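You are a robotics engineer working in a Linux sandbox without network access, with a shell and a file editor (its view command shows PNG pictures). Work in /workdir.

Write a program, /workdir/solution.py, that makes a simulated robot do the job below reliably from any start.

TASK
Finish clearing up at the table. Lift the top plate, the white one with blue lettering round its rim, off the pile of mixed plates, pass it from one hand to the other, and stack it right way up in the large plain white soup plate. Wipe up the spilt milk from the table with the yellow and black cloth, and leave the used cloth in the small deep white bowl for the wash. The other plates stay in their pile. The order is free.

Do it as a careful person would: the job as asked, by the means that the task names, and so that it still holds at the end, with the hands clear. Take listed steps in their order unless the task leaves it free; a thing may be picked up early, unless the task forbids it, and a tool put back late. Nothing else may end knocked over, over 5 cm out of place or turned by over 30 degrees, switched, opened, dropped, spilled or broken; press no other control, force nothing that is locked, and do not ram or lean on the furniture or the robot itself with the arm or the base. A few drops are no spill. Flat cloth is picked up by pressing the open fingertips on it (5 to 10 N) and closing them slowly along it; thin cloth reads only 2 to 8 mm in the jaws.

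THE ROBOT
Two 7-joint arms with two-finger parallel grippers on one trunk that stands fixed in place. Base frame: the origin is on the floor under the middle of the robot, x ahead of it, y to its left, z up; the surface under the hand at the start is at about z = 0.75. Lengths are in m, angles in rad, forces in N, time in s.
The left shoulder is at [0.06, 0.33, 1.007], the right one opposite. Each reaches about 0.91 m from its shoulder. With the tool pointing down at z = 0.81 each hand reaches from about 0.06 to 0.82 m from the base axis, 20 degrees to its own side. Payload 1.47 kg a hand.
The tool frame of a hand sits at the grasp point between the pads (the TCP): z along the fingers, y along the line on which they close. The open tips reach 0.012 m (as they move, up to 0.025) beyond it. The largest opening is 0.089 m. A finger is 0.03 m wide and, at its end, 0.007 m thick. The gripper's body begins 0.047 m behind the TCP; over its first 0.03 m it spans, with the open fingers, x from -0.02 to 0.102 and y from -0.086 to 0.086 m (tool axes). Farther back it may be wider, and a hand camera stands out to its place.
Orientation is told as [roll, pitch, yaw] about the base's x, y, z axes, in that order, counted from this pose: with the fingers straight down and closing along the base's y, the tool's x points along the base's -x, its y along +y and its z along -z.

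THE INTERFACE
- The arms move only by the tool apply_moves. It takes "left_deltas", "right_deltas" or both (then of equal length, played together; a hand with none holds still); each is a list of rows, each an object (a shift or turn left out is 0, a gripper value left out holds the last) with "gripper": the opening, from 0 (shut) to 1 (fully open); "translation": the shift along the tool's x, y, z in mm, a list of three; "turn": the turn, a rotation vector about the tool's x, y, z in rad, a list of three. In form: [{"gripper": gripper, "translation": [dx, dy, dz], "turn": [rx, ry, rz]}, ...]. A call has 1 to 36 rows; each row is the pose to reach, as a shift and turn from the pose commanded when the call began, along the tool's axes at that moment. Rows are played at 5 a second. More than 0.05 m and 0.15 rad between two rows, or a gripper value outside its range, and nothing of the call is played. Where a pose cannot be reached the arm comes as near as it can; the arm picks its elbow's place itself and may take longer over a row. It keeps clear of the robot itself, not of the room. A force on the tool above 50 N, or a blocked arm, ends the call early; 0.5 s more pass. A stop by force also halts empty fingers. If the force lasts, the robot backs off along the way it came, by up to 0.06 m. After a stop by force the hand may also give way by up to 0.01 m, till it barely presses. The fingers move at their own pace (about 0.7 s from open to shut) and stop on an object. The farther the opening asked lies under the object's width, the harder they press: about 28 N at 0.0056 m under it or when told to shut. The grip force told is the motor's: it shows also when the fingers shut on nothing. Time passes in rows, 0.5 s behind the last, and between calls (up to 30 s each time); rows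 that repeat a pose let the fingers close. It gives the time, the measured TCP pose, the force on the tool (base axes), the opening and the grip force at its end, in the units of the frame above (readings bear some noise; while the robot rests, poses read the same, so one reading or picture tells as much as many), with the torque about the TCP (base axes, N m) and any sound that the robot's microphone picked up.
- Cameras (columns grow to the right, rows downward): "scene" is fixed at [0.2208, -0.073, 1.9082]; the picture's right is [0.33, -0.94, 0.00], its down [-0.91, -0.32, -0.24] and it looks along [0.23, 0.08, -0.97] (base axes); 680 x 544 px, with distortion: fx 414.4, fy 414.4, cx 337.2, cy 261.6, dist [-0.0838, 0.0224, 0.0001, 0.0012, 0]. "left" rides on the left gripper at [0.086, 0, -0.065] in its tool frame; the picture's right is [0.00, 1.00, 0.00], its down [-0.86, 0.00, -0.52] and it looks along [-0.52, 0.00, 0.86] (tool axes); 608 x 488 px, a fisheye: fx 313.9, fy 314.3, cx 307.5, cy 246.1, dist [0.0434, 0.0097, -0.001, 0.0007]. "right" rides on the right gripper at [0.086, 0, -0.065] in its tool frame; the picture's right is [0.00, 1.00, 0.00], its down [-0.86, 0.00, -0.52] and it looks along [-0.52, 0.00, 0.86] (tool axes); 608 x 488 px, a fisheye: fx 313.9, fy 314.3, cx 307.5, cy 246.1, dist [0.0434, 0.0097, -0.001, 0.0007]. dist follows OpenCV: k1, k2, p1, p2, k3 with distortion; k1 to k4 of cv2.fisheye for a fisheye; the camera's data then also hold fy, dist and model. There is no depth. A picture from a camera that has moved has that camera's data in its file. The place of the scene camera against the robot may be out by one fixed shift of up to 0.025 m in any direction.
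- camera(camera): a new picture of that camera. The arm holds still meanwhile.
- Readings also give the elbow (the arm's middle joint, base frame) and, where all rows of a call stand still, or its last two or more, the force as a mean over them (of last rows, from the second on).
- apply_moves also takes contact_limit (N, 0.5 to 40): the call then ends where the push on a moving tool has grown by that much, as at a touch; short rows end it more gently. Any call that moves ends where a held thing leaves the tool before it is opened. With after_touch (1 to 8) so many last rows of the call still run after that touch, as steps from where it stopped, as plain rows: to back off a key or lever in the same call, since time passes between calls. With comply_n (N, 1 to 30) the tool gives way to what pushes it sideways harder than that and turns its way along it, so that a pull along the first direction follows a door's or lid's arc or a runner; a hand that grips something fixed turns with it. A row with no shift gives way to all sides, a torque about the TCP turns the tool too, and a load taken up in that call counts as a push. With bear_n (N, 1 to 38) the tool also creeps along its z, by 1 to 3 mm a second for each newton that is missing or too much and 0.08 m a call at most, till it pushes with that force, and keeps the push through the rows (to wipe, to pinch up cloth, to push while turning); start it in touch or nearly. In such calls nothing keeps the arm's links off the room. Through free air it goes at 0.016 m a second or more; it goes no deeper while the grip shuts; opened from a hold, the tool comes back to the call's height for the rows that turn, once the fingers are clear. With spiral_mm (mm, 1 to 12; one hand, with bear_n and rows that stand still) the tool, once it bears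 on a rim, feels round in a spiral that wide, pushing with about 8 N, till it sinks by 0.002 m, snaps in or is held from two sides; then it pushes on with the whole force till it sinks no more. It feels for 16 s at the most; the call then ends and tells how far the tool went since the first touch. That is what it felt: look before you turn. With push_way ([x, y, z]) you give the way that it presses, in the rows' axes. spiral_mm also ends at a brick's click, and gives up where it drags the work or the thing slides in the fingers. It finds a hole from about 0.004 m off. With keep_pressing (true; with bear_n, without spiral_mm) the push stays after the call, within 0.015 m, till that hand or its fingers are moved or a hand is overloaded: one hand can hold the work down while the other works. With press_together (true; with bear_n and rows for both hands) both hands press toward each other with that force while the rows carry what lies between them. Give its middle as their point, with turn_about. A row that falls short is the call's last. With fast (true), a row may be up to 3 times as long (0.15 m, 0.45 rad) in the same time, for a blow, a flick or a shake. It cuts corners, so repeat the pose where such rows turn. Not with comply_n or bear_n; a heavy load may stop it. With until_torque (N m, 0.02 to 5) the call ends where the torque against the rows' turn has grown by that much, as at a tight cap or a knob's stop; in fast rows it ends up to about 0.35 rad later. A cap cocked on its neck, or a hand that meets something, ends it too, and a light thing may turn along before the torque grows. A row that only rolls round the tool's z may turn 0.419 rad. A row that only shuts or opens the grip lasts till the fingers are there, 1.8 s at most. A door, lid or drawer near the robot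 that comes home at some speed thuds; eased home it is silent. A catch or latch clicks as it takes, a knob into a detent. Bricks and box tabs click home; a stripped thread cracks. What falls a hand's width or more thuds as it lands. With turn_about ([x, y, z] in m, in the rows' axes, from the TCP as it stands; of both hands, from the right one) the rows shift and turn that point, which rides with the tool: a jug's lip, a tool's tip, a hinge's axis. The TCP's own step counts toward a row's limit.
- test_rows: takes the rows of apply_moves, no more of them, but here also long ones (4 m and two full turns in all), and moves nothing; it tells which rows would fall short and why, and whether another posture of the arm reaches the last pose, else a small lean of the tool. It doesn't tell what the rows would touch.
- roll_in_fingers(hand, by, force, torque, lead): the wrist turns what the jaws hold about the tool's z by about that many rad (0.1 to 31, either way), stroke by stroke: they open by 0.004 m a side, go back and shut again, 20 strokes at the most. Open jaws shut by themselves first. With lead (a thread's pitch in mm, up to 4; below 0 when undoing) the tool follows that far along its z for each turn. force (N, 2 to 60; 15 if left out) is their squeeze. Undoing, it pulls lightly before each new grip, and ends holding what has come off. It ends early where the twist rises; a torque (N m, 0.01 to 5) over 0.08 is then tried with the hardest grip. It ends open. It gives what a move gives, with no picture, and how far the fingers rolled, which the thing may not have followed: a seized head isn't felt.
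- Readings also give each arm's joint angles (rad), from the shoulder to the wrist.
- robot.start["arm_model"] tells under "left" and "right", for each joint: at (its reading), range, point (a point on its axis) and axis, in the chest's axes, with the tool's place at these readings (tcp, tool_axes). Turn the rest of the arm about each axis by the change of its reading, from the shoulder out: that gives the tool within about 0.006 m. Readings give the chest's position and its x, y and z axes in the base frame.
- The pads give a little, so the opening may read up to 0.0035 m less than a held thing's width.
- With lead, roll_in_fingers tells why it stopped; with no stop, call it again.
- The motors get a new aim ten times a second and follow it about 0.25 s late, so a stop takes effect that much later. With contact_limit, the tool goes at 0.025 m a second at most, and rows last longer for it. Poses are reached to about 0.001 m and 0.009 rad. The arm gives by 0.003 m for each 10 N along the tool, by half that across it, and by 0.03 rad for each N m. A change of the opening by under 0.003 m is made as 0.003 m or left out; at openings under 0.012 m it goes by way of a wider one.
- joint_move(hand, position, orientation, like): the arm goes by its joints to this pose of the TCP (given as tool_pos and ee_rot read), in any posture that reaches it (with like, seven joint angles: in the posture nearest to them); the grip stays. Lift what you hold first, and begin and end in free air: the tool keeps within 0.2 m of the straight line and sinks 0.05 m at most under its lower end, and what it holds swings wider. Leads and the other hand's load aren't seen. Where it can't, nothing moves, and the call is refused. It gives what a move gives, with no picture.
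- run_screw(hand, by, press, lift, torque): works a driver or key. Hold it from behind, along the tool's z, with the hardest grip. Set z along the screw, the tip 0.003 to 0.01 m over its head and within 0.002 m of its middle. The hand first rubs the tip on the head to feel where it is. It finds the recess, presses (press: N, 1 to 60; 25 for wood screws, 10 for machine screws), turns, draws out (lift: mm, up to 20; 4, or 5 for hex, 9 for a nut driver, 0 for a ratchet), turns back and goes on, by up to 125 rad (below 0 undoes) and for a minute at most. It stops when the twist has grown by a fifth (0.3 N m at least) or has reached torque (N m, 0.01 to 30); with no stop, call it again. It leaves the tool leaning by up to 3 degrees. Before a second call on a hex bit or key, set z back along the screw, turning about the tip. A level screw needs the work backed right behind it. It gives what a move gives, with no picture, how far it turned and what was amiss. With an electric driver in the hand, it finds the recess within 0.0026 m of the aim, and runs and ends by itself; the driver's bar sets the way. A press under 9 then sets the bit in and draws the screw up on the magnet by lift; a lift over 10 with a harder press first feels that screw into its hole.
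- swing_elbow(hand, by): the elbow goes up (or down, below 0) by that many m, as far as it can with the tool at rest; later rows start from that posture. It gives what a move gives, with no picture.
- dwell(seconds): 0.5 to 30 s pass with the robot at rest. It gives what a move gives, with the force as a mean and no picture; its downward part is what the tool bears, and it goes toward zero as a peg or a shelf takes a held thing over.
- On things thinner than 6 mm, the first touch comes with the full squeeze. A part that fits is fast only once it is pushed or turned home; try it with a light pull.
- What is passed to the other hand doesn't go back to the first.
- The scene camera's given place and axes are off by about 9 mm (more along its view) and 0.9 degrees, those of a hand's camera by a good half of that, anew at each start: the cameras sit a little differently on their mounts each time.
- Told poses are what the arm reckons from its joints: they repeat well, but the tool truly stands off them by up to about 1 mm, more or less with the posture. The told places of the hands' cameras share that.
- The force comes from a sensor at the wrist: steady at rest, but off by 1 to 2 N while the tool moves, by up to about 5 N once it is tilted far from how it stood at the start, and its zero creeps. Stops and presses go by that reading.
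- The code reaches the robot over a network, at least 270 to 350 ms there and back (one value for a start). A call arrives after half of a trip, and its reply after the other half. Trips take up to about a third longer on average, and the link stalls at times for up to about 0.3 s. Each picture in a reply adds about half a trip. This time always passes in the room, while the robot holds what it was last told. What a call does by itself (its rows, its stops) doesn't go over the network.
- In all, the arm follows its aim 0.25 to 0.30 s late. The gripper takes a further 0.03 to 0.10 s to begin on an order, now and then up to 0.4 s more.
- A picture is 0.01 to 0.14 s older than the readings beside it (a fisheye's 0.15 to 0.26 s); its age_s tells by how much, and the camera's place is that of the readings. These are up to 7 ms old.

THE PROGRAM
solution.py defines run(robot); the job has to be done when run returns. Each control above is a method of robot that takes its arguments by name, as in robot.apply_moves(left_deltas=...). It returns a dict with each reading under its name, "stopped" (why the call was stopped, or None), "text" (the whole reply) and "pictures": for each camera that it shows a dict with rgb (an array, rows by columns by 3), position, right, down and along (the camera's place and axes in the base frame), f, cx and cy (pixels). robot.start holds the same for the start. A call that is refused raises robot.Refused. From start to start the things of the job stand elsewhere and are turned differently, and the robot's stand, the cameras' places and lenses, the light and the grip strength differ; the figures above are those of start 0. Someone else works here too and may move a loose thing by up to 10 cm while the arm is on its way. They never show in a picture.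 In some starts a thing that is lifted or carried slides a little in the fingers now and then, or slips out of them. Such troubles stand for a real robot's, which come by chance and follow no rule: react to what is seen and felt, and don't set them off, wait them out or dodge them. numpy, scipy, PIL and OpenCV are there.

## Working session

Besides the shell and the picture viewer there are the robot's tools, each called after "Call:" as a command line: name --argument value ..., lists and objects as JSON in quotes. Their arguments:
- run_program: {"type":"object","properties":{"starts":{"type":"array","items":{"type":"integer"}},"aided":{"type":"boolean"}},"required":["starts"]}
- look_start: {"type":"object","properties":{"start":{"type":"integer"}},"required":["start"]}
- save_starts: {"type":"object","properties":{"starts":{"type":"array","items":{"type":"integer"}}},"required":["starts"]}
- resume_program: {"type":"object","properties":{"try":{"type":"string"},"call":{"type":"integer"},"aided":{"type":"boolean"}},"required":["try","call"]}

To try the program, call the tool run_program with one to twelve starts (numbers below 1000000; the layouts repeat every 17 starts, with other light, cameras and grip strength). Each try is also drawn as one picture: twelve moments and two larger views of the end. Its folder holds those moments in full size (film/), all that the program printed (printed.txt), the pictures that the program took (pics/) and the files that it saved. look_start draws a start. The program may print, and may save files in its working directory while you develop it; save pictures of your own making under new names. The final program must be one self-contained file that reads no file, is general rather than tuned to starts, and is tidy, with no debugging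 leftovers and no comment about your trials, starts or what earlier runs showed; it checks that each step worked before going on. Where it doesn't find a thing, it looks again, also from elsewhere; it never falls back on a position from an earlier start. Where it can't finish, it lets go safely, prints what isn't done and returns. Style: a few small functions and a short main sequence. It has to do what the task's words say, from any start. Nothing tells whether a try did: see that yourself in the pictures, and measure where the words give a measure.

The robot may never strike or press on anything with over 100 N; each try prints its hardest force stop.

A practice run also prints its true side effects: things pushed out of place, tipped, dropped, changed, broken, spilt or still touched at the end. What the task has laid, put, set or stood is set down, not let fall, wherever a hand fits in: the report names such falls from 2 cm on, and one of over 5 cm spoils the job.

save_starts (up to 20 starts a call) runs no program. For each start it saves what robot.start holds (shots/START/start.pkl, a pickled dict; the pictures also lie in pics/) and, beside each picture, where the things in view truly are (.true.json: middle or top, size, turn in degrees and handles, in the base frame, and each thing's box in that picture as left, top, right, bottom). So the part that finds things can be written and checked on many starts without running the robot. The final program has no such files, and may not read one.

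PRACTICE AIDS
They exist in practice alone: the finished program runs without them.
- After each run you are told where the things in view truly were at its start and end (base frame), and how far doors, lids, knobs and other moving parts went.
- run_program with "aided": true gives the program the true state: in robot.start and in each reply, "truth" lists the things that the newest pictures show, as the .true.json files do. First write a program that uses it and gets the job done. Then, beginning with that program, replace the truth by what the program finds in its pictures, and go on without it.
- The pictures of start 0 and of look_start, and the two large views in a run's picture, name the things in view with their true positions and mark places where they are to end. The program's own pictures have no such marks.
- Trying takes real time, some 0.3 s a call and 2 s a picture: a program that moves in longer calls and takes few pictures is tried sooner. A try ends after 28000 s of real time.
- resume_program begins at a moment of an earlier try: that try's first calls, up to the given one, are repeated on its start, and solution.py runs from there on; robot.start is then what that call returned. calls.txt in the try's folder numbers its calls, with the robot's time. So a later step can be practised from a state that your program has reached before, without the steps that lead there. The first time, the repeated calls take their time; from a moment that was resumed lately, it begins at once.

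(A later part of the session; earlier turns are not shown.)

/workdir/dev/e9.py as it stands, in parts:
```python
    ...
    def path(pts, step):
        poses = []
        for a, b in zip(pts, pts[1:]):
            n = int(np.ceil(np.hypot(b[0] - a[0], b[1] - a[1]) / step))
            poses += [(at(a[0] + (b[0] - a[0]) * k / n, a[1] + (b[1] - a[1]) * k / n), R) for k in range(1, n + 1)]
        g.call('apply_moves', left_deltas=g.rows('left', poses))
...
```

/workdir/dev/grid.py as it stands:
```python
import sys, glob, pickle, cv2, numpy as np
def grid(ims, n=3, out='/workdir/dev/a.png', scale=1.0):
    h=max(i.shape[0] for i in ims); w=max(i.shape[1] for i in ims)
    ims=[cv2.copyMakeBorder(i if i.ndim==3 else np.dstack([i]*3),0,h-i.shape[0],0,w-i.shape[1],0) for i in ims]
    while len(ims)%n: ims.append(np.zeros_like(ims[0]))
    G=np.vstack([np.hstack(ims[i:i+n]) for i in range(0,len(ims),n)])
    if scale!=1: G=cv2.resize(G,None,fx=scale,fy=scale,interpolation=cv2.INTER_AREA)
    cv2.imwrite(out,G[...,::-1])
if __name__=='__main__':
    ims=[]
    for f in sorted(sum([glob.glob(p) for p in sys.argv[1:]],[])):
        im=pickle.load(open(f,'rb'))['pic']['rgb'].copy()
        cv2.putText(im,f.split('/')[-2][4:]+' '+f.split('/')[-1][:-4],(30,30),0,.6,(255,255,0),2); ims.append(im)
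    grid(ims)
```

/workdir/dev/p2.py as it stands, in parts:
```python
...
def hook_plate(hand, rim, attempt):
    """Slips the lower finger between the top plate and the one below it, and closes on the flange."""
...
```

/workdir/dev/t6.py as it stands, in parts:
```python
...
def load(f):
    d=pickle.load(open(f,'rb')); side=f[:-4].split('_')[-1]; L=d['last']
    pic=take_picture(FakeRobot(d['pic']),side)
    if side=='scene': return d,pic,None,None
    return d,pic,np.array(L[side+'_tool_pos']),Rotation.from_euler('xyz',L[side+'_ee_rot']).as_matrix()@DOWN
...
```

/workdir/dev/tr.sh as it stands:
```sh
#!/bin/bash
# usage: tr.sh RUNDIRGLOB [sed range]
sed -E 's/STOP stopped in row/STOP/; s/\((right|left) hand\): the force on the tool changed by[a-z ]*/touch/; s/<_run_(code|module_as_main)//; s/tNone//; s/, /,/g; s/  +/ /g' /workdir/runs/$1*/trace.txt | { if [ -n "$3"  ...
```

Call:
run_program --starts '[40,41,42]' --aided true

```text
start 40: the program ran to its end; ended at 187 s after 95 calls; force stops 1, the hardest at 50 N; side effects: none; picture: runs/016_start40/film.png
truly, at the start (base frame, m): lettered plate middle [0.832, 0.337, 0.821], turned -90.0 degrees; large soup plate middle [0.84, -0.09, 0.769], turned 160.0 degrees; microfibre cloth middle [0.665, -0.187, 0.768], its own corners [[0.556, -0.154, 0.755], [0.665, -0.19, 0.753], [0.713, -0.227, 0.753], [0.667, -0.19, 0.791]], 31% lying open; cereal bowl middle [0.428, -0.218, 0.784], turned -15.0 degrees; hanging loop middle [0.704, -0.255, 0.753]
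truly, at the end (base frame, m): lettered plate middle [0.824, -0.127, 0.786], turned -119.0 degrees; large soup plate middle [0.84, -0.09, 0.769], turned 160.0 degrees; microfibre cloth middle [0.665, -0.187, 0.768], its own corners [[0.556, -0.154, 0.755], [0.665, -0.19, 0.753], [0.713, -0.227, 0.753], [0.667, -0.19, 0.791]], 31% lying open; cereal bowl middle [0.428, -0.218, 0.784], turned -15.0 degrees; flowered plate middle [0.833, 0.336, 0.813], turned -79.0 degrees; room door middle [1.068, -0.054, 1.002], turned to 0.0 degrees (shut 0.0, open 85.0); door handle middle [1.068, 0.231, 1.03], turned to -0.0 degrees (shut 0.0, open 40.0); ribbed plate middle [0.833, 0.336, 0.806], turned -115.0 degrees; ribbed plate middle [0.832, 0.337, 0.8], turned -50.0 degrees; plastic plate middle [0.831, 0.338, 0.794], turned -90.0 degrees; glazed plate middle [0.831, 0.338, 0.784], turned -15.0 degrees; glazed plate middle [0.831, 0.338, 0.775], turned -70.0 degrees; small soup plate middle [0.832, 0.337, 0.766], turned -90.0 degrees
truly, parts that move: door handle turns from 0 (shut) to 40 (open) degrees: -0 at the start, -0 to -0 on the way, -0 at the end; room door turns from 0 (shut) to 85 (open) degrees: 0 at the start, 0 to 0 on the way, 0 at the end
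Trying again: fault pile
Trying again: fault left_carry
Trying again: fault right_carry
Trying again: fault over_soup
Trying again: the right hand was stopped: stopped in row 4 (right hand): the force on the tool passed its limit at 50 N (the readings are from after the stop); the commanded pose is now the measured one
Trying again: the left hand was stopped: stopped in row 2 (left hand): the arm was blocked (hand on the other arm); the commanded pose is now the measured one
Trying again: the left hand cannot reach [0.71 0.07 1.06]
Trying again: the left hand was stopped: stopped in row 1 (left hand): the arm was blocked (hand on the other arm); the commanded pose is now the measured one
Trying again: the left hand cannot reach [0.71 0.07 1.06]
Not done: stacking the plate in the soup plate

start 41: the program ran to its end; ended at 296 s after 162 calls; force stops 5, the hardest at 63 N; side effects: none; picture: runs/016_start41/film.png
truly, at the start (base frame, m): lettered plate middle [0.832, 0.387, 0.821], turned -90.0 degrees; large soup plate middle [0.84, -0.04, 0.769], turned 160.0 degrees; microfibre cloth middle [0.665, -0.137, 0.768], its own corners [[0.556, -0.104, 0.755], [0.665, -0.14, 0.753], [0.713, -0.177, 0.753], [0.667, -0.14, 0.791]], 31% lying open; cereal bowl middle [0.327, -0.378, 0.784], turned 76.0 degrees; hanging loop middle [0.704, -0.205, 0.753]
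truly, at the end (base frame, m): lettered plate middle [0.826, -0.074, 0.785], turned -126.0 degrees; large soup plate middle [0.84, -0.04, 0.769], turned 160.0 degrees; microfibre cloth middle [0.665, -0.137, 0.768], its own corners [[0.556, -0.104, 0.755], [0.665, -0.14, 0.753], [0.713, -0.177, 0.753], [0.667, -0.14, 0.791]], 31% lying open; cereal bowl middle [0.327, -0.378, 0.784], turned 76.0 degrees; flowered plate middle [0.831, 0.387, 0.813], turned -80.0 degrees; door handle middle [1.068, 0.281, 1.03], turned to -0.0 degrees (shut 0.0, open 40.0); ribbed plate middle [0.83, 0.387, 0.806], turned -115.0 degrees; ribbed plate middle [0.83, 0.388, 0.8], turned -50.0 degrees; plastic plate middle [0.831, 0.389, 0.794], turned -90.0 degrees; glazed plate middle [0.831, 0.388, 0.775], turned -70.0 degrees; small soup plate middle [0.832, 0.387, 0.766], turned -90.0 degrees; room door middle [1.068, -0.004, 1.002], turned to 0.0 degrees (shut 0.0, open 85.0)
truly, parts that move: room door turns from 0 (shut) to 85 (open) degrees: 0 at the start, 0 to 0 on the way, 0 at the end; door handle turns from 0 (shut) to 40 (open) degrees: -0 at the start, -0 to -0 on the way, -0 at the end
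Trying again: fault pile
Trying again: fault left_carry
Trying again: fault right_carry
Trying again: fault over_soup
Trying again: the lettered plate is not to be seen
Trying again: the lettered plate is not to be seen
Trying again: the right hand was stopped: stopped in row 2 (left hand): the force on the tool passed its limit at 53 N (the readings are from after the stop) (hand on the other arm); the commanded pose is now the measured one
Trying again: the left hand was stopped: stopped in row 4 (left hand): the force on the tool passed its limit at 63 N (the readings are from after the stop) (hand on the other arm); the commanded pose is now the measured one
Trying again: the left hand was stopped: stopped in row 4 (left hand): the force on the tool passed its limit at 61 N (the readings are from after the stop) (hand on the other arm); the commanded pose is now the measured one
Not done: stacking the plate in the soup plate

start 42: the program ran to its end; ended at 199 s after 132 calls; force stops 1, the hardest at 73 N; side effects: none; picture: runs/016_start42/film.png
truly, at the start (base frame, m): lettered plate middle [0.832, 0.237, 0.821], turned -90.0 degrees; large soup plate middle [0.84, -0.19, 0.769], turned 160.0 degrees; microfibre cloth middle [0.665, -0.287, 0.768], its own corners [[0.556, -0.254, 0.755], [0.665, -0.29, 0.753], [0.713, -0.327, 0.753], [0.667, -0.29, 0.791]], 31% lying open; cereal bowl middle [0.391, -0.449, 0.784], turned -167.0 degrees
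truly, at the end (base frame, m): lettered plate middle [0.679, 0.14, 0.781], turned -120.0 degrees; large soup plate middle [0.84, -0.19, 0.769], turned 160.0 degrees; microfibre cloth middle [0.665, -0.287, 0.768], its own corners [[0.556, -0.254, 0.755], [0.665, -0.29, 0.753], [0.713, -0.327, 0.753], [0.667, -0.29, 0.791]], 31% lying open; cereal bowl middle [0.391, -0.449, 0.784], turned -167.0 degrees; flowered plate middle [0.835, 0.238, 0.814], turned -89.0 degrees; ribbed plate middle [0.833, 0.237, 0.806], turned -117.0 degrees; ribbed plate middle [0.832, 0.238, 0.8], turned -51.0 degrees; plastic plate middle [0.832, 0.239, 0.794], turned -91.0 degrees; glazed plate middle [0.831, 0.238, 0.784], turned -15.0 degrees; glazed plate middle [0.831, 0.238, 0.775], turned -70.0 degrees; small soup plate middle [0.832, 0.237, 0.766], turned -90.0 degrees
truly, parts that move: room door turns from 0 (shut) to 85 (open) degrees: 0 at the start, 0 to 0 on the way, 0 at the end; door handle turns from 0 (shut) to 40 (open) degrees: -0 at the start, -0 to -0 on the way, -0 at the end
Trying again: fault pile
Trying again: fault left_carry
Trying again: the lettered plate is not to be seen
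Trying again: the plate has moved
Trying again: the plate has moved
Trying again: the plate has moved
Trying again: the plate has moved
Trying again: the plate has moved
Trying again: the plate has moved
Not done: passing the plate from hand to hand; stacking the plate in the soup plate
```

```bash
cd /workdir && dev/tr.sh 016_start42 '' 'micro|flowe' | awk '/FAULT left_carry/{f=1} f' | cut -c1-170 | head -75
```

```text
FAULT left_carry
33 62.5 grip<_drop l p=[0.6298,0.2286,0.8987] F=[0.5,-0.3,0.4] w=0.016 g=0.1 lette[0.679,0.14,0.781]t20  
34 63.9 grip<_drop l p=[0.6297,0.2286,0.8986] F=[0.5,-0.3,0.4] w=0.0 g=22.9 lette[0.679,0.14,0.781]t20  
35 picture scene _drop<carry
36 67.4 withdraw l p=[0.6009,0.2667,0.9141] F=[0.2,-0.2,0.6] w=0.014 g=0.1 lette[0.679,0.14,0.781]t20  
37 69.3 withdraw l p=[0.6008,0.2672,1.0499] F=[0.1,-0.4,0.1] w=0.014 g=0.1 lette[0.679,0.14,0.781]t20  
38 71.1 from_side<seek l p=[0.6558,0.3373,1.06] F=[0.2,-0.2,-0.1] w=0.0885 g=0.1 lette[0.679,0.14,0.781]t20  
39 picture left seek<lift
 camera_fix -> [ 3.329 0.18 -0.174] q0.99
 find_plate -> None
40 picture scene guesses<seek
 find_plate -> [0.6704,0.15,0.7862,0.0941,-0.0488]
41 75.3 from_side<seek l p=[0.5155,0.2768,1.0604] F=[0.4,0.0,0.2] w=0.0885 g=0.0 lette[0.679,0.14,0.781]t20  
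42 picture left seek<lift
 find_plate -> None
43 picture left guesses<seek
 find_plate -> [0.715,0.1038,0.7664,0.0547,-0.0892]
44 78.8 from_side<seek l p=[0.566,0.2372,1.0602] F=[0.0,-0.4,0.4] w=0.0885 g=0.0 lette[0.679,0.14,0.781]t20  
45 picture left seek<lift
 find_plate -> None
46 picture right guesses<seek
 find_plate -> [0.6937,0.1582,0.7933,0.1355,-0.0927]
47 82.2 from_side<seek l p=[0.5368,0.2823,1.0592] F=[0.3,0.0,-0.2] w=0.0885 g=0.1 lette[0.679,0.14,0.781]t20  
48 picture left seek<lift
 find_plate -> [0.716,0.0968,0.7628,0.0327,-0.0867]
49 84.1 from_side<seek l p=[0.5686,0.2312,1.0604] F=[0.7,-0.3,0.1] w=0.0885 g=0.1 lette[0.679,0.14,0.781]t20  
50 picture left seek<lift
 find_plate -> None
51 87.8 from_side<seek l p=[0.2859,0.3645,1.0585] F=[0.0,-0.5,-0.1] w=0.0885 g=0.0 lette[0.679,0.14,0.781]t20  
52 picture left seek<lift
 find_plate -> None
53 91.0 from_side<seek l p=[0.5268,0.35,1.059] F=[0.4,-0.3,-0.2] w=0.0885 g=0.1 lette[0.679,0.14,0.781]t20  
54 picture left seek<lift
 find_plate -> None
55 94.0 from_side<seek l p=[0.5727,0.1535,1.0595] F=[0.2,-0.5,0.4] w=0.0885 g=0.1 lette[0.679,0.14,0.781]t20  
56 picture left seek<lift
 find_plate -> None
57 97.0 from_side<seek l p=[0.359,0.1788,1.0589] F=[0.4,-0.2,0.0] w=0.0885 g=0.1 lette[0.679,0.14,0.781]t20  
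58 picture left seek<lift
 find_plate -> None
59 100.5 from_side<seek l p=[0.3807,-0.0815,1.06] F=[1.1,0.5,1.1] w=0.0885 g=0.1 lette[0.679,0.14,0.781]t20  
60 101.5 from_side<seek l p=[0.3835,-0.0821,1.0599] F=[0.2,0.1,0.6] w=0.0885 g=0.0 lette[0.679,0.14,0.781]t20  
61 103.3 from_side<seek l p=[0.4235,-0.019,1.0603] F=[-2.7,-2.8,-1.1] w=0.0889 g=0.3 STOP 6 (left hand): the force on the tool passed its limit a lette[0.679,0.14,0.781]t
62 picture scene guesses<seek
 find_plate -> [0.6691,0.1486,0.7902,0.0817,-0.0549]
63 107.8 from_side<seek l p=[0.51,0.2789,1.0545] F=[0.3,0.0,-0.1] w=0.0885 g=0.0 lette[0.679,0.14,0.781]t20  
64 picture left seek<lift
 find_plate -> [0.6729,0.1774,0.8257,-0.0282,-0.115]
65 110.4 hook_plate<lift l p=[0.5448,0.2735,0.933] F=[0.3,-0.4,0.0] w=0.0203 g=0.0 lette[0.679,0.14,0.781]t20  
66 picture left hook_plate<lift
 find_plate -> None
67 113.7 withdraw l p=[0.506,0.3025,0.9491] F=[0.5,-0.7,0.0] w=0.0203 g=0.1 lette[0.679,0.14,0.781]t20  
68 115.3 withdraw l p=[0.5055,0.3021,1.0504] F=[0.3,-0.5,-0.2] w=0.0203 g=0.1 lette[0.679,0.14,0.781]t20  
69 117.0 from_side<seek l p=[0.5135,0.2982,1.0594] F=[0.5,-0.5,0.0] w=0.0889 g=0.1 lette[0.679,0.14,0.781]t20  
70 picture left seek<lift
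 find_plate -> None
71 picture scene guesses<seek
 find_plate -> [0.6694,0.149,0.789,0.087,-0.0543]
72 120.0 from_side<seek l p=[0.5144,0.2752,1.0599] F=[0.3,-0.2,-0.2] w=0.0889 g=0.0 lette[0.679,0.14,0.781]t20  
73 picture left seek<lift
 find_plate -> None
74 picture left guesses<seek
 find_plate -> None
75 picture right guesses<seek
 find_plate -> [0.6771,0.1417,0.7879,0.1281,-0.117]
76 124.3 from_side<seek l p=[0.5243,0.2697,1.0598] F=[0.3,-0.5,0.0] w=0.0889 g=0.1 lette[0.679,0.14,0.781]t20  
77 picture left seek<lift
 find_plate -> [0.6758,0.1696,0.8236,0.0112,-0.1208]
78 126.8 hook_plate<lift l p=[0.5487,0.2677,0.9316] F=[0.6,-0.6,0.6] w=0.0195 g=0.1 lette[0.679,0.14,0.781]t20  
79 picture left hook_plate<lift
 find_plate -> None
80 130.1 withdraw l p=[0.511,0.297,0.9468] F=[0.5,-0.5,0.0] w=0.0195 g=0.1 lette[0.679,0.14,0.781]t20  
81 131.7 withdraw l p=[0.5103,0.2966,1.0505] F=[0.3,-0.6,-0.2] w=0.0195 g=0.1 lette[0.679,0.14,0.781]t20  
82 133.4 from_side<seek l p=[0.5178,0.2915,1.0601] F=[0.3,-0.4,-0.2] w=0.0885 g=0.0 lette[0.679,0.14,0.781]t20  
83 picture left seek<lift
```

```bash
cd /workdir && dev/tr.sh 016_start40 '' 'micro|flowe' | awk '/FAULT pile/{f=1} f' | grep -E 'FAULT|STOP|->|_drop|pinch|grip<|lift' | cut -c1-160 | head -70
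```

```text
FAULT pile
24 52.7 grip<_drop l p=[0.754,0.3702,0.9007] F=[-0.2,0.1,-1.5] w=0.0161 g=0.6 lette[0.852,0.328,0.847]t17  
25 54.2 grip<_drop l p=[0.7543,0.3698,0.9] F=[0.3,0.0,-0.1] w=0.0056 g=27.2 lette[0.852,0.327,0.849]t18  
26 55.9 grip<_drop l p=[0.7542,0.37,0.9005] F=[0.2,-0.4,-1.3] w=0.03 g=0.4 lette[0.851,0.328,0.844]t14  
27 57.6 grip<_drop l p=[0.7542,0.3699,0.9001] F=[0.2,-0.1,0.1] w=0.0056 g=26.7 lette[0.853,0.327,0.849]t18  
28 picture scene _drop<carry
FAULT left_carry
31 66.2 grip<_drop l p=[0.6304,0.2546,0.8976] F=[0.2,-0.3,-0.1] w=0.0161 g=0.0 lette[0.676,0.19,0.768]t0  
32 67.7 grip<_drop l p=[0.6303,0.2545,0.8975] F=[0.3,-0.3,-0.1] w=0.0 g=21.8 lette[0.676,0.19,0.768]t0  
33 picture scene _drop<carry
37 picture left seek<lift
 find_plate -> [0.6761,0.1925,0.7867,0.0059,-0.0075]
39 picture left seek<lift
 find_plate -> [0.676,0.1913,0.7854,0.0084,-0.0072]
40 81.6 pinch_plate<lift l p=[0.5587,0.2746,0.873] F=[0.2,-0.1,-0.2] w=0.0256 g=0.0 lette[0.676,0.19,0.768]t0  
41 83.4 pinch_plate<lift l p=[0.5584,0.2755,0.8131] F=[0.1,0.1,0.0] w=0.0256 g=0.0 lette[0.676,0.19,0.768]t0  
42 86.6 pinch_plate<lift l p=[0.5944,0.2498,0.7887] F=[0.5,-0.3,0.0] w=0.0256 g=0.1 lette[0.676,0.19,0.768]t0  
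43 88.9 grip<pinch_plate l p=[0.5949,0.2495,0.7921] F=[1.2,-0.9,2.7] w=0.0048 g=26.8 lette[0.677,0.19,0.769]t2  
44 93.5 lift l p=[0.5953,0.2487,0.8978] F=[0.5,-0.2,-2.9] w=0.004 g=26.2 lette[0.68,0.184,0.86]t10  
 find_held_plate -> [0.6437,0.1119,0.8954,0.0274,0.0387]
48 98.9 pinch_plate<hand_over r p=[0.5534,-0.0082,0.9708] F=[0.5,2.7,-0.4] w=0.0336 g=0.0 lette[0.643,0.112,0.877]t2  
49 100.6 pinch_plate<hand_over r p=[0.5542,-0.0073,0.9105] F=[0.5,2.2,-0.2] w=0.0336 g=0.0 lette[0.643,0.112,0.877]t3  
50 103.6 pinch_plate<hand_over r p=[0.5815,0.03,0.8948] F=[0.3,2.0,-0.5] w=0.0336 g=0.0 lette[0.643,0.112,0.876]t3  
51 105.9 grip<pinch_plate r p=[0.5815,0.0301,0.8952] F=[0.3,1.6,-0.4] w=0.004 g=26.1 lette[0.643,0.112,0.878]t2  
52 107.7 grip<hand_over l p=[0.5783,0.2017,0.9] F=[0.2,-0.3,-0.1] w=0.0348 g=0.1 lette[0.643,0.112,0.876]t3  
FAULT right_carry
58 121.5 grip<_drop r p=[0.6228,-0.0128,0.8881] F=[0.5,2.6,-0.6] w=0.0161 g=0.0 lette[0.659,0.059,0.768]t0  
59 123.0 grip<_drop r p=[0.6228,-0.0128,0.8881] F=[0.3,2.6,-0.4] w=0.0 g=22.7 lette[0.659,0.059,0.768]t0  
60 picture scene _drop<carry
 find_soup_plate -> [0.8401,-0.0891,0.7872]
 lettering_middle -> None
 find_soup_plate -> [0.8394,-0.0904,0.7879]
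 lettering_middle -> None
68 picture right seek<lift
 find_plate -> [0.6599,0.0589,0.7852,0.0112,-0.0061]
70 picture right seek<lift
 find_plate -> [0.6588,0.0588,0.7873,0.008,-0.0003]
71 141.9 pinch_plate<lift r p=[0.5774,-0.0607,0.8729] F=[0.7,2.0,-0.2] w=0.0264 g=0.0 lette[0.659,0.059,0.768]t0  
72 143.4 pinch_plate<lift r p=[0.5777,-0.0616,0.8145] F=[0.4,1.8,0.1] w=0.0264 g=0.1 lette[0.659,0.059,0.768]t0  
73 146.6 pinch_plate<lift r p=[0.6019,-0.0245,0.7894] F=[0.4,2.0,-0.3] w=0.0264 g=0.1 lette[0.659,0.059,0.768]t0  
74 148.9 grip<pinch_plate r p=[0.6027,-0.0237,0.7931] F=[0.5,1.6,2.8] w=0.0043 g=26.8 lette[0.66,0.06,0.77]t4  
75 153.4 lift r p=[0.6033,-0.0244,0.8983] F=[0.5,1.9,-2.8] w=0.004 g=26.0 lette[0.66,0.058,0.869]t8  
FAULT over_soup
78 161.1 grip<_drop r p=[0.779,-0.2081,0.9002] F=[0.7,2.6,-0.4] w=0.0161 g=0.0 lette[0.824,-0.127,0.786]t15  
79 162.8 grip<_drop r p=[0.779,-0.2081,0.9001] F=[0.8,2.4,-0.5] w=0.0 g=23.2 lette[0.824,-0.127,0.786]t15  
80 picture scene _drop<carry
 find_soup_plate -> [0.8401,-0.0891,0.7871]
 lettering_middle -> None
 find_soup_plate -> [0.8394,-0.0903,0.7879]
 lettering_middle -> None
88 picture right seek<lift
 find_plate -> [0.798,0.2554,0.8522,0.1273,-0.0703]
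90 picture right seek<lift
 find_plate -> [0.8094,0.3027,0.859,-0.0932,-0.0173]
91 180.9 hook_plate<lift r p=[0.7121,0.1114,1.0417] F=[-7.8,-10.3,0.8] w=0.0464 g=0.1 STOP 4 (right hand): the force on the tool passed its limit lette[0.824,-0
92 182.8 from_side<is_stacked l p=[0.7308,0.0934,1.057] F=[-2.8,1.7,0.1] w=0.0888 g=0.2 STOP 2 (left hand): the arm was blocked (hand on the other a lette[0.824
94 185.9 from_side<is_stacked l p=[0.7232,0.0807,1.0583] F=[-5.0,1.8,-0.3] w=0.0888 g=0.0 STOP 1 (left hand): the arm was blocked (hand on the other a lette[0.8
```

```bash
cd /workdir && cat dev/p1.py dev/p2.py dev/dbg.py > solution.py
```

```text
(no output)
```

Call:
run_program --starts '[1001,2002,3003,4004,5005,6006,7007,8008,9009,10010,11011,12012]'

```text
start 1001: the program ran to its end; ended at 200 s after 83 calls; force stops 0; side effects: none; picture: runs/017_start1001/film.png
truly, at the start (base frame, m): lettered plate middle [0.832, 0.387, 0.821], turned -90.0 degrees; large soup plate middle [0.84, -0.04, 0.769], turned 160.0 degrees; microfibre cloth middle [0.665, -0.137, 0.768], its own corners [[0.556, -0.104, 0.755], [0.665, -0.14, 0.753], [0.713, -0.177, 0.753], [0.667, -0.14, 0.791]], 31% lying open; cereal bowl middle [0.356, -0.308, 0.784], turned -115.0 degrees; hanging loop middle [0.704, -0.205, 0.753]
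truly, at the end (base frame, m): lettered plate middle [0.842, -0.044, 0.776], turned -113.0 degrees; large soup plate middle [0.84, -0.04, 0.769], turned 160.0 degrees; microfibre cloth middle [0.355, -0.305, 0.79], its own corners [[0.3, -0.308, 0.785], [0.342, -0.3, 0.779], [0.382, -0.366, 0.806], [0.346, -0.293, 0.824]], 18% lying open; cereal bowl middle [0.356, -0.308, 0.784], turned -115.0 degrees; room door middle [1.068, -0.004, 1.002], turned to 0.0 degrees (shut 0.0, open 85.0); flowered plate middle [0.833, 0.386, 0.813], turned -79.0 degrees; ribbed plate middle [0.832, 0.387, 0.806], turned -116.0 degrees; door handle middle [1.068, 0.281, 1.03], turned to -0.0 degrees (shut 0.0, open 40.0); ribbed plate middle [0.831, 0.388, 0.8], turned -51.0 degrees; plastic plate middle [0.831, 0.389, 0.794], turned -90.0 degrees; glazed plate middle [0.831, 0.388, 0.784], turned -15.0 degrees; glazed plate middle [0.831, 0.388, 0.775], turned -70.0 degrees; small soup plate middle [0.832, 0.387, 0.766], turned -90.0 degrees
truly, parts that move: room door turns from 0 (shut) to 85 (open) degrees: 0 at the start, 0 to 0 on the way, 0 at the end; door handle turns from 0 (shut) to 40 (open) degrees: -0 at the start, -0 to -0 on the way, -0 at the end
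All done.

start 2002: the program ran to its end; ended at 200 s after 82 calls; force stops 0; side effects: none; picture: runs/017_start2002/film.png
truly, at the start (base frame, m): lettered plate middle [0.882, 0.287, 0.821], turned -90.0 degrees; large soup plate middle [0.89, -0.14, 0.769], turned 160.0 degrees; microfibre cloth middle [0.715, -0.237, 0.768], its own corners [[0.606, -0.204, 0.755], [0.715, -0.24, 0.753], [0.763, -0.277, 0.753], [0.717, -0.24, 0.791]], 31% lying open; cereal bowl middle [0.5, -0.333, 0.784], turned -151.0 degrees; hanging loop middle [0.754, -0.305, 0.753]
truly, at the end (base frame, m): lettered plate middle [0.887, -0.14, 0.776], turned -109.0 degrees; large soup plate middle [0.89, -0.14, 0.769], turned 160.0 degrees; microfibre cloth middle [0.503, -0.333, 0.79], its own corners [[0.446, -0.28, 0.842], [0.501, -0.334, 0.781], [0.501, -0.388, 0.808], [0.501, -0.325, 0.823]], 18% lying open; cereal bowl middle [0.5, -0.333, 0.784], turned -151.0 degrees; hanging loop middle [0.521, -0.394, 0.817]; room door middle [1.118, -0.104, 1.002], turned to 0.0 degrees (shut 0.0, open 85.0); flowered plate middle [0.883, 0.286, 0.813], turned -78.0 degrees; ribbed plate middle [0.882, 0.287, 0.806], turned -115.0 degrees; door handle middle [1.118, 0.181, 1.03], turned to -0.0 degrees (shut 0.0, open 40.0); ribbed plate middle [0.881, 0.287, 0.8], turned -50.0 degrees; plastic plate middle [0.881, 0.288, 0.794], turned -90.0 degrees; glazed plate middle [0.881, 0.288, 0.784], turned -15.0 degrees; glazed plate middle [0.881, 0.288, 0.775], turned -70.0 degrees; small soup plate middle [0.882, 0.287, 0.766], turned -90.0 degrees
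truly, parts that move: room door turns from 0 (shut) to 85 (open) degrees: 0 at the start, 0 to 0 on the way, 0 at the end; door handle turns from 0 (shut) to 40 (open) degrees: -0 at the start, -0 to -0 on the way, -0 at the end
All done.

start 3003: the program ran to its end; ended at 193 s after 82 calls; force stops 0; side effects: none; picture: runs/017_start3003/film.png
truly, at the start (base frame, m): lettered plate middle [0.832, 0.237, 0.821], turned -90.0 degrees; large soup plate middle [0.84, -0.19, 0.769], turned 160.0 degrees; microfibre cloth middle [0.665, -0.287, 0.768], its own corners [[0.556, -0.254, 0.755], [0.665, -0.29, 0.753], [0.713, -0.327, 0.753], [0.667, -0.29, 0.791]], 31% lying open; cereal bowl middle [0.31, -0.465, 0.784], turned -173.0 degrees
truly, at the end (base frame, m): lettered plate middle [0.838, -0.193, 0.776], turned -113.0 degrees; large soup plate middle [0.84, -0.19, 0.769], turned 160.0 degrees; microfibre cloth middle [0.311, -0.461, 0.791], its own corners [[0.29, -0.396, 0.835], [0.306, -0.462, 0.782], [0.312, -0.507, 0.803], [0.309, -0.448, 0.826]], 19% lying open; cereal bowl middle [0.31, -0.465, 0.784], turned -173.0 degrees; room door middle [1.068, -0.154, 1.002], turned to 0.0 degrees (shut 0.0, open 85.0); flowered plate middle [0.834, 0.235, 0.813], turned -78.0 degrees; door handle middle [1.068, 0.131, 1.03], turned to -0.0 degrees (shut 0.0, open 40.0); ribbed plate middle [0.833, 0.236, 0.806], turned -115.0 degrees; ribbed plate middle [0.832, 0.237, 0.8], turned -50.0 degrees; plastic plate middle [0.832, 0.238, 0.794], turned -90.0 degrees; glazed plate middle [0.831, 0.238, 0.784], turned -15.0 degrees; glazed plate middle [0.831, 0.238, 0.775], turned -70.0 degrees; small soup plate middle [0.832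, 0.237, 0.766], turned -90.0 degrees
truly, parts that move: room door turns from 0 (shut) to 85 (open) degrees: 0 at the start, 0 to 0 on the way, 0 at the end; door handle turns from 0 (shut) to 40 (open) degrees: -0 at the start, -0 to -0 on the way, -0 at the end
All done.

start 4004: the program ran to its end; ended at 216 s after 86 calls; force stops 0; side effects: none; picture: runs/017_start4004/film.png
truly, at the start (base frame, m): lettered plate middle [0.832, 0.337, 0.821], turned -90.0 degrees; large soup plate middle [0.84, -0.09, 0.769], turned 160.0 degrees; microfibre cloth middle [0.665, -0.187, 0.768], its own corners [[0.556, -0.154, 0.755], [0.665, -0.19, 0.753], [0.713, -0.227, 0.753], [0.667, -0.19, 0.791]], 31% lying open; cereal bowl middle [0.358, -0.274, 0.784], turned -175.0 degrees; hanging loop middle [0.704, -0.255, 0.753]
truly, at the end (base frame, m): lettered plate middle [0.844, -0.087, 0.776], turned -109.0 degrees; large soup plate middle [0.84, -0.09, 0.769], turned 160.0 degrees; microfibre cloth middle [0.36, -0.272, 0.79], its own corners [[0.33, -0.207, 0.832], [0.356, -0.274, 0.782], [0.359, -0.331, 0.789], [0.359, -0.267, 0.826]], 18% lying open; cereal bowl middle [0.358, -0.274, 0.784], turned -175.0 degrees; room door middle [1.068, -0.054, 1.002], turned to 0.0 degrees (shut 0.0, open 85.0); flowered plate middle [0.833, 0.336, 0.813], turned -78.0 degrees; door handle middle [1.068, 0.231, 1.03], turned to -0.0 degrees (shut 0.0, open 40.0); ribbed plate middle [0.832, 0.337, 0.806], turned -115.0 degrees; ribbed plate middle [0.831, 0.338, 0.8], turned -50.0 degrees; plastic plate middle [0.831, 0.339, 0.794], turned -90.0 degrees; glazed plate middle [0.831, 0.338, 0.784], turned -15.0 degrees; glazed plate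 middle [0.831, 0.338, 0.775], turned -70.0 degrees; small soup plate middle [0.832, 0.337, 0.766], turned -90.0 degrees; hanging loop middle [0.384, -0.324, 0.799]
truly, parts that move: room door turns from 0 (shut) to 85 (open) degrees: 0 at the start, 0 to 0 on the way, 0 at the end; door handle turns from 0 (shut) to 40 (open) degrees: -0 at the start, -0 to -0 on the way, -0 at the end
All done.

start 5005: the program ran to its end; ended at 203 s after 82 calls; force stops 0; side effects: none; picture: runs/017_start5005/film.png
truly, at the start (base frame, m): lettered plate middle [0.832, 0.387, 0.821], turned -90.0 degrees; large soup plate middle [0.84, -0.04, 0.769], turned 160.0 degrees; microfibre cloth middle [0.665, -0.137, 0.768], its own corners [[0.556, -0.104, 0.755], [0.665, -0.14, 0.753], [0.713, -0.177, 0.753], [0.667, -0.14, 0.791]], 31% lying open; cereal bowl middle [0.327, -0.378, 0.784], turned 76.0 degrees; hanging loop middle [0.704, -0.205, 0.753]
truly, at the end (base frame, m): lettered plate middle [0.839, -0.046, 0.776], turned -113.0 degrees; large soup plate middle [0.84, -0.04, 0.769], turned 160.0 degrees; microfibre cloth middle [0.325, -0.373, 0.79], its own corners [[0.255, -0.371, 0.831], [0.311, -0.371, 0.777], [0.354, -0.434, 0.801], [0.318, -0.361, 0.822]], 18% lying open; cereal bowl middle [0.327, -0.378, 0.784], turned 76.0 degrees; room door middle [1.068, -0.004, 1.002], turned to 0.0 degrees (shut 0.0, open 85.0); flowered plate middle [0.833, 0.386, 0.813], turned -79.0 degrees; ribbed plate middle [0.832, 0.387, 0.806], turned -116.0 degrees; door handle middle [1.068, 0.281, 1.03], turned to -0.0 degrees (shut 0.0, open 40.0); ribbed plate middle [0.831, 0.388, 0.8], turned -51.0 degrees; plastic plate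 middle [0.831, 0.389, 0.794], turned -90.0 degrees; glazed plate middle [0.831, 0.388, 0.784], turned -15.0 degrees; glazed plate middle [0.831, 0.388, 0.775], turned -70.0 degrees; small soup plate middle [0.832, 0.387, 0.766], turned -90.0 degrees
truly, parts that move: room door turns from 0 (shut) to 85 (open) degrees: 0 at the start, 0 to 0 on the way, 0 at the end; door handle turns from 0 (shut) to 40 (open) degrees: -0 at the start, -0 to -0 on the way, -0 at the end
All done.

start 6006: the program ran to its end; ended at 199 s after 84 calls; force stops 0; side effects: none; picture: runs/017_start6006/film.png
truly, at the start (base frame, m): lettered plate middle [0.832, 0.238, 0.821], turned -90.0 degrees; large soup plate middle [0.84, -0.19, 0.769], turned 160.0 degrees; microfibre cloth middle [0.665, -0.286, 0.768], its own corners [[0.556, -0.254, 0.755], [0.665, -0.29, 0.753], [0.713, -0.327, 0.753], [0.667, -0.29, 0.791]], 31% lying open; cereal bowl middle [0.374, -0.306, 0.784], turned -44.0 degrees; hanging loop middle [0.704, -0.354, 0.753]
truly, at the end (base frame, m): lettered plate middle [0.839, -0.192, 0.776], turned -111.0 degrees; large soup plate middle [0.84, -0.19, 0.769], turned 160.0 degrees; microfibre cloth middle [0.375, -0.304, 0.79], its own corners [[0.356, -0.238, 0.828], [0.367, -0.303, 0.779], [0.398, -0.351, 0.809], [0.369, -0.299, 0.824]], 19% lying open; cereal bowl middle [0.374, -0.306, 0.784], turned -44.0 degrees; room door middle [1.068, -0.153, 1.002], turned to 0.0 degrees (shut 0.0, open 85.0); flowered plate middle [0.833, 0.236, 0.813], turned -79.0 degrees; door handle middle [1.068, 0.132, 1.03], turned to -0.0 degrees (shut 0.0, open 40.0); ribbed plate middle [0.832, 0.237, 0.806], turned -115.0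 degrees; ribbed plate middle [0.831, 0.237, 0.8], turned -50.0 degrees; plastic plate middle [0.831, 0.239, 0.794], turned -90.0 degrees; glazed plate middle [0.831, 0.238, 0.784], turned -15.0 degrees; hanging loop middle [0.407, -0.363, 0.818]; glazed plate middle [0.831, 0.238, 0.775], turned -70.0 degrees; small soup plate middle [0.832, 0.237, 0.766], turned -90.0 degrees
truly, parts that move: room door turns from 0 (shut) to 85 (open) degrees: 0 at the start, 0 to 0 on the way, 0 at the end; door handle turns from 0 (shut) to 40 (open) degrees: -0 at the start, -0 to -0 on the way, -0 at the end
All done.

start 7007: the program ran to its end; ended at 203 s after 84 calls; force stops 0; side effects: none; picture: runs/017_start7007/film.png
truly, at the start (base frame, m): lettered plate middle [0.832, 0.437, 0.821], turned -90.0 degrees; large soup plate middle [0.84, 0.01, 0.769], turned 160.0 degrees; microfibre cloth middle [0.665, -0.087, 0.768], its own corners [[0.556, -0.054, 0.755], [0.665, -0.09, 0.753], [0.713, -0.127, 0.753], [0.667, -0.09, 0.791]], 31% lying open; cereal bowl middle [0.377, -0.32, 0.784], turned -32.0 degrees; hanging loop middle [0.704, -0.155, 0.753]
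truly, at the end (base frame, m): lettered plate middle [0.838, 0.006, 0.776], turned -114.0 degrees; large soup plate middle [0.84, 0.01, 0.769], turned 160.0 degrees; microfibre cloth middle [0.379, -0.321, 0.792], its own corners [[0.316, -0.28, 0.839], [0.379, -0.313, 0.787], [0.367, -0.373, 0.783], [0.373, -0.306, 0.83]], 18% lying open; cereal bowl middle [0.377, -0.32, 0.784], turned -32.0 degrees; room door middle [1.068, 0.046, 1.002], turned to 0.0 degrees (shut 0.0, open 85.0); flowered plate middle [0.833, 0.437, 0.813], turned -79.0 degrees; ribbed plate middle [0.832, 0.437, 0.806], turned -115.0 degrees; ribbed plate middle [0.832, 0.438, 0.8], turned -50.0 degrees; door handle middle [1.068, 0.331, 1.03], turned to -0.0 degrees (shut 0.0, open 40.0); plastic plate middle [0.831, 0.439, 0.794], turned -90.0 degrees; glazed plate middle [0.831, 0.438, 0.784], turned -15.0 degrees; glazed plate middle [0.831, 0.438, 0.775], turned -70.0 degrees; small soup plate middle [0.832, 0.437, 0.766], turned -90.0 degrees
truly, parts that move: room door turns from 0 (shut) to 85 (open) degrees: 0 at the start, 0 to 0 on the way, 0 at the end; door handle turns from 0 (shut) to 40 (open) degrees: -0 at the start, -0 to -0 on the way, -0 at the end
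All done.

start 8008: the program ran to its end; ended at 209 s after 86 calls; force stops 0; side effects: none; picture: runs/017_start8008/film.png
truly, at the start (base frame, m): lettered plate middle [0.832, 0.437, 0.821], turned -90.0 degrees; large soup plate middle [0.84, 0.01, 0.769], turned 160.0 degrees; microfibre cloth middle [0.665, -0.087, 0.768], its own corners [[0.556, -0.054, 0.755], [0.665, -0.09, 0.753], [0.713, -0.127, 0.753], [0.667, -0.09, 0.791]], 31% lying open; cereal bowl middle [0.455, -0.288, 0.784], turned -132.0 degrees; hanging loop middle [0.704, -0.155, 0.753]
truly, at the end (base frame, m): lettered plate middle [0.84, 0.009, 0.776], turned -113.0 degrees; large soup plate middle [0.84, 0.01, 0.769], turned 160.0 degrees; microfibre cloth middle [0.451, -0.29, 0.79], its own corners [[0.388, -0.29, 0.817], [0.434, -0.29, 0.778], [0.482, -0.344, 0.805], [0.441, -0.277, 0.822]], 18% lying open; cereal bowl middle [0.455, -0.288, 0.784], turned -132.0 degrees; room door middle [1.068, 0.046, 1.002], turned to 0.0 degrees (shut 0.0, open 85.0); flowered plate middle [0.833, 0.437, 0.813], turned -79.0 degrees; ribbed plate middle [0.832, 0.437, 0.806], turned -115.0 degrees; ribbed plate middle [0.831, 0.438, 0.8], turned -50.0 degrees; door handle middle [1.068, 0.331, 1.03], turned to -0.0 degrees (shut 0.0, open 40.0); plastic plate middle [0.831, 0.439, 0.794], turned -90.0 degrees; glazed plate middle [0.831, 0.438, 0.784], turned -15.0 degrees; glazed plate middle [0.831, 0.438, 0.775], turned -70.0 degrees; small soup plate middle [0.832, 0.437, 0.766], turned -90.0 degrees
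truly, parts that move: room door turns from 0 (shut) to 85 (open) degrees: 0 at the start, 0 to 0 on the way, 0 at the end; door handle turns from 0 (shut) to 40 (open) degrees: -0 at the start, -0 to -0 on the way, -0 at the end
All done.

start 9009: the program ran to its end; ended at 199 s after 84 calls; force stops 0; side effects: none; picture: runs/017_start9009/film.png
truly, at the start (base frame, m): lettered plate middle [0.832, 0.337, 0.821], turned -90.0 degrees; large soup plate middle [0.84, -0.09, 0.769], turned 160.0 degrees; microfibre cloth middle [0.665, -0.187, 0.768], its own corners [[0.556, -0.154, 0.755], [0.665, -0.19, 0.753], [0.713, -0.227, 0.753], [0.667, -0.19, 0.791]], 31% lying open; cereal bowl middle [0.378, -0.392, 0.784], turned -143.0 degrees
truly, at the end (base frame, m): lettered plate middle [0.841, -0.093, 0.776], turned -112.0 degrees; large soup plate middle [0.84, -0.091, 0.769], turned 160.0 degrees; microfibre cloth middle [0.38, -0.391, 0.791], its own corners [[0.324, -0.337, 0.843], [0.378, -0.391, 0.783], [0.4, -0.449, 0.798], [0.379, -0.38, 0.826]], 19% lying open; cereal bowl middle [0.378, -0.392, 0.784], turned -143.0 degrees; room door middle [1.068, -0.054, 1.002], turned to 0.0 degrees (shut 0.0, open 85.0); flowered plate middle [0.834, 0.336, 0.813], turned -78.0 degrees; ribbed plate middle [0.833, 0.336, 0.806], turned -115.0 degrees; door handle middle [1.068, 0.231, 1.03], turned to -0.0 degrees (shut 0.0, open 40.0); ribbed plate middle [0.832, 0.337, 0.8], turned -50.0 degrees; plastic plate middle [0.831, 0.338, 0.794], turned -90.0 degrees; glazed plate middle [0.831, 0.338, 0.784], turned -15.0 degrees; glazed plate middle [0.831, 0.338, 0.775], turned -70.0 degrees; small soup plate middle [0.832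, 0.337, 0.766], turned -90.0 degrees
truly, parts that move: room door turns from 0 (shut) to 85 (open) degrees: 0 at the start, 0 to 0 on the way, 0 at the end; door handle turns from 0 (shut) to 40 (open) degrees: -0 at the start, -0 to -0 on the way, -0 at the end
All done.

start 10010: the program ran to its end; ended at 201 s after 84 calls; force stops 0; side effects: none; picture: runs/017_start10010/film.png
truly, at the start (base frame, m): lettered plate middle [0.882, 0.337, 0.821], turned -90.0 degrees; large soup plate middle [0.89, -0.09, 0.769], turned 160.0 degrees; microfibre cloth middle [0.715, -0.187, 0.768], its own corners [[0.606, -0.154, 0.755], [0.715, -0.19, 0.753], [0.763, -0.227, 0.753], [0.717, -0.19, 0.791]], 31% lying open; cereal bowl middle [0.402, -0.143, 0.784], turned -93.0 degrees; hanging loop middle [0.754, -0.255, 0.753]
truly, at the end (base frame, m): lettered plate middle [0.889, -0.095, 0.776], turned -112.0 degrees; large soup plate middle [0.89, -0.09, 0.769], turned 160.0 degrees; microfibre cloth middle [0.407, -0.143, 0.791], its own corners [[0.346, -0.097, 0.836], [0.406, -0.14, 0.78], [0.422, -0.203, 0.8], [0.405, -0.136, 0.824]], 18% lying open; cereal bowl middle [0.402, -0.143, 0.784], turned -93.0 degrees; room door middle [1.118, -0.054, 1.002], turned to 0.0 degrees (shut 0.0, open 85.0); flowered plate middle [0.883, 0.336, 0.813], turned -79.0 degrees; ribbed plate middle [0.882, 0.337, 0.806], turned -115.0 degrees; door handle middle [1.118, 0.231, 1.03], turned to -0.0 degrees (shut 0.0, open 40.0); ribbed plate middle [0.882, 0.337, 0.8], turned -50.0 degrees; plastic plate middle [0.881, 0.338, 0.794], turned -90.0 degrees; glazed plate middle [0.881, 0.338, 0.784], turned -15.0 degrees; glazed plate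 middle [0.881, 0.338, 0.775], turned -70.0 degrees; small soup plate middle [0.882, 0.337, 0.766], turned -90.0 degrees
truly, parts that move: room door turns from 0 (shut) to 85 (open) degrees: 0 at the start, 0 to 0 on the way, 0 at the end; door handle turns from 0 (shut) to 40 (open) degrees: -0 at the start, -0 to -0 on the way, -0 at the end
All done.

start 11011: the program ran to its end; ended at 195 s after 82 calls; force stops 0; side effects: none; picture: runs/017_start11011/film.png
truly, at the start (base frame, m): lettered plate middle [0.832, 0.237, 0.821], turned -90.0 degrees; large soup plate middle [0.84, -0.19, 0.769], turned 160.0 degrees; microfibre cloth middle [0.665, -0.287, 0.768], its own corners [[0.556, -0.254, 0.755], [0.665, -0.29, 0.753], [0.713, -0.327, 0.753], [0.667, -0.29, 0.791]], 31% lying open; cereal bowl middle [0.322, -0.329, 0.784], turned -54.0 degrees
truly, at the end (base frame, m): lettered plate middle [0.835, -0.19, 0.776], turned -111.0 degrees; large soup plate middle [0.84, -0.19, 0.769], turned 160.0 degrees; microfibre cloth middle [0.325, -0.328, 0.791], its own corners [[0.314, -0.299, 0.76], [0.319, -0.328, 0.782], [0.326, -0.384, 0.802], [0.319, -0.313, 0.824]], 18% lying open; cereal bowl middle [0.322, -0.329, 0.784], turned -54.0 degrees; room door middle [1.068, -0.154, 1.002], turned to 0.0 degrees (shut 0.0, open 85.0); flowered plate middle [0.833, 0.236, 0.813], turned -79.0 degrees; door handle middle [1.068, 0.131, 1.03], turned to -0.0 degrees (shut 0.0, open 40.0); ribbed plate middle [0.832, 0.237, 0.806], turned -115.0 degrees; ribbed plate middle [0.831, 0.238, 0.8], turned -50.0 degrees; plastic plate middle [0.83, 0.239, 0.794], turned -90.0 degrees; glazed plate middle [0.831, 0.238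, 0.784], turned -15.0 degrees; glazed plate middle [0.831, 0.238, 0.775], turned -70.0 degrees; small soup plate middle [0.832, 0.237, 0.766], turned -90.0 degrees
truly, parts that move: room door turns from 0 (shut) to 85 (open) degrees: 0 at the start, 0 to 0 on the way, 0 at the end; door handle turns from 0 (shut) to 40 (open) degrees: -0 at the start, -0 to -0 on the way, -0 at the end
All done.

start 12012: the program ran to its end; ended at 201 s after 84 calls; force stops 0; side effects: none; picture: runs/017_start12012/film.png
truly, at the start (base frame, m): lettered plate middle [0.832, 0.437, 0.821], turned -90.0 degrees; large soup plate middle [0.84, 0.01, 0.769], turned 160.0 degrees; microfibre cloth middle [0.665, -0.087, 0.768], its own corners [[0.556, -0.054, 0.755], [0.665, -0.09, 0.753], [0.713, -0.127, 0.753], [0.667, -0.09, 0.791]], 31% lying open; cereal bowl middle [0.364, -0.315, 0.784], turned 86.0 degrees; hanging loop middle [0.704, -0.155, 0.753]
truly, at the end (base frame, m): lettered plate middle [0.838, 0.007, 0.776], turned -115.0 degrees; large soup plate middle [0.84, 0.01, 0.769], turned 160.0 degrees; microfibre cloth middle [0.365, -0.313, 0.79], its own corners [[0.32, -0.254, 0.841], [0.361, -0.313, 0.782], [0.375, -0.363, 0.804], [0.364, -0.308, 0.826]], 18% lying open; cereal bowl middle [0.364, -0.315, 0.784], turned 86.0 degrees; room door middle [1.068, 0.046, 1.002], turned to 0.0 degrees (shut 0.0, open 85.0); flowered plate middle [0.834, 0.437, 0.813], turned -78.0 degrees; ribbed plate middle [0.833, 0.437, 0.806], turned -115.0 degrees; ribbed plate middle [0.832, 0.438, 0.8], turned -50.0 degrees; door handle middle [1.068, 0.331, 1.03], turned to -0.0 degrees (shut 0.0, open 40.0); plastic plate middle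 [0.831, 0.439, 0.794], turned -90.0 degrees; glazed plate middle [0.831, 0.438, 0.784], turned -15.0 degrees; glazed plate middle [0.831, 0.438, 0.775], turned -70.0 degrees; small soup plate middle [0.832, 0.437, 0.766], turned -90.0 degrees
truly, parts that move: room door turns from 0 (shut) to 85 (open) degrees: 0 at the start, 0 to 0 on the way, 0 at the end; door handle turns from 0 (shut) to 40 (open) degrees: -0 at the start, -0 to -0 on the way, -0 at the end
All done.
```

```bash
cd /workdir && cat > dev/milk.py <<'EOF'
import sys; sys.path.insert(0,'dev')
import glob,re,pickle,cv2,numpy as np
from grid import grid
ims=[]
for run in sorted(glob.glob(f'runs/{sys.argv[1]}*')):
    tr=open(run+'/trace.txt').read()
    n=int(re.findall(r'^(\d+) picture right check',tr,re.M)[-1])
    im=pickle.load(open(f'{run}/c{n:03d}_right.pkl','rb'))['pic']['rgb'][90:400,120:500].copy()
    cv2.putText(im,run[9:],(5,20),0,.6,(255,255,0),2); ims.append(im)
    held=[[float(v) for v in m.split(',')] for m in re.findall(r'find_held_plate -> \[(.*?)\]',tr)]
    g=re.findall(r'grip<hook_plate.* g=([0-9.]+)',tr)
    print(run[9:],'grip',g,'sag',[round(np.degrees(np.hypot(*h[3:]))) for h in held],'fixq',re.findall(r'q([0-9.]+)',tr)[-2:], 'None:',re.findall(r'(\w+) -> None',tr))
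grid(ims,4)
EOF
python dev/milk.py 017
```

```text
start1001 grip ['26.1'] sag [1, 1] fixq ['0.82', '0.99'] None: ['milk_cells', 'milk_cells', 'find_plate']
start10010 grip ['24.0'] sag [1, 1] fixq ['1.00', '0.92'] None: ['milk_cells', 'milk_cells']
start11011 grip ['25.7'] sag [2, 1] fixq ['0.68', '0.55'] None: ['milk_cells', 'milk_cells']
start12012 grip ['26.1'] sag [5, 1] fixq ['0.87', '1.00'] None: ['milk_cells', 'milk_cells']
start2002 grip ['26.3'] sag [2, 1] fixq ['0.92', '0.93'] None: ['milk_cells', 'milk_cells']
start3003 grip ['25.4'] sag [2, 0] fixq ['0.83', '0.96'] None: ['milk_cells', 'milk_cells']
start4004 grip ['26.5'] sag [1, 1] fixq ['0.64', '0.95'] None: ['milk_cells', 'milk_cells']
start5005 grip ['26.7'] sag [1, 0] fixq ['0.67', '1.00'] None: ['milk_cells', 'milk_cells']
start6006 grip ['26.7'] sag [2, 0] fixq ['0.88', '0.96'] None: ['milk_cells', 'milk_cells']
start7007 grip ['21.7'] sag [1, 0] fixq ['0.89', '0.96'] None: ['milk_cells', 'milk_cells']
start8008 grip ['26.4'] sag [1, 0] fixq ['0.84', '0.91'] None: ['milk_cells', 'milk_cells']
start9009 grip ['26.2'] sag [2, 1] fixq ['0.75', '1.00'] None: ['milk_cells', 'milk_cells']
```

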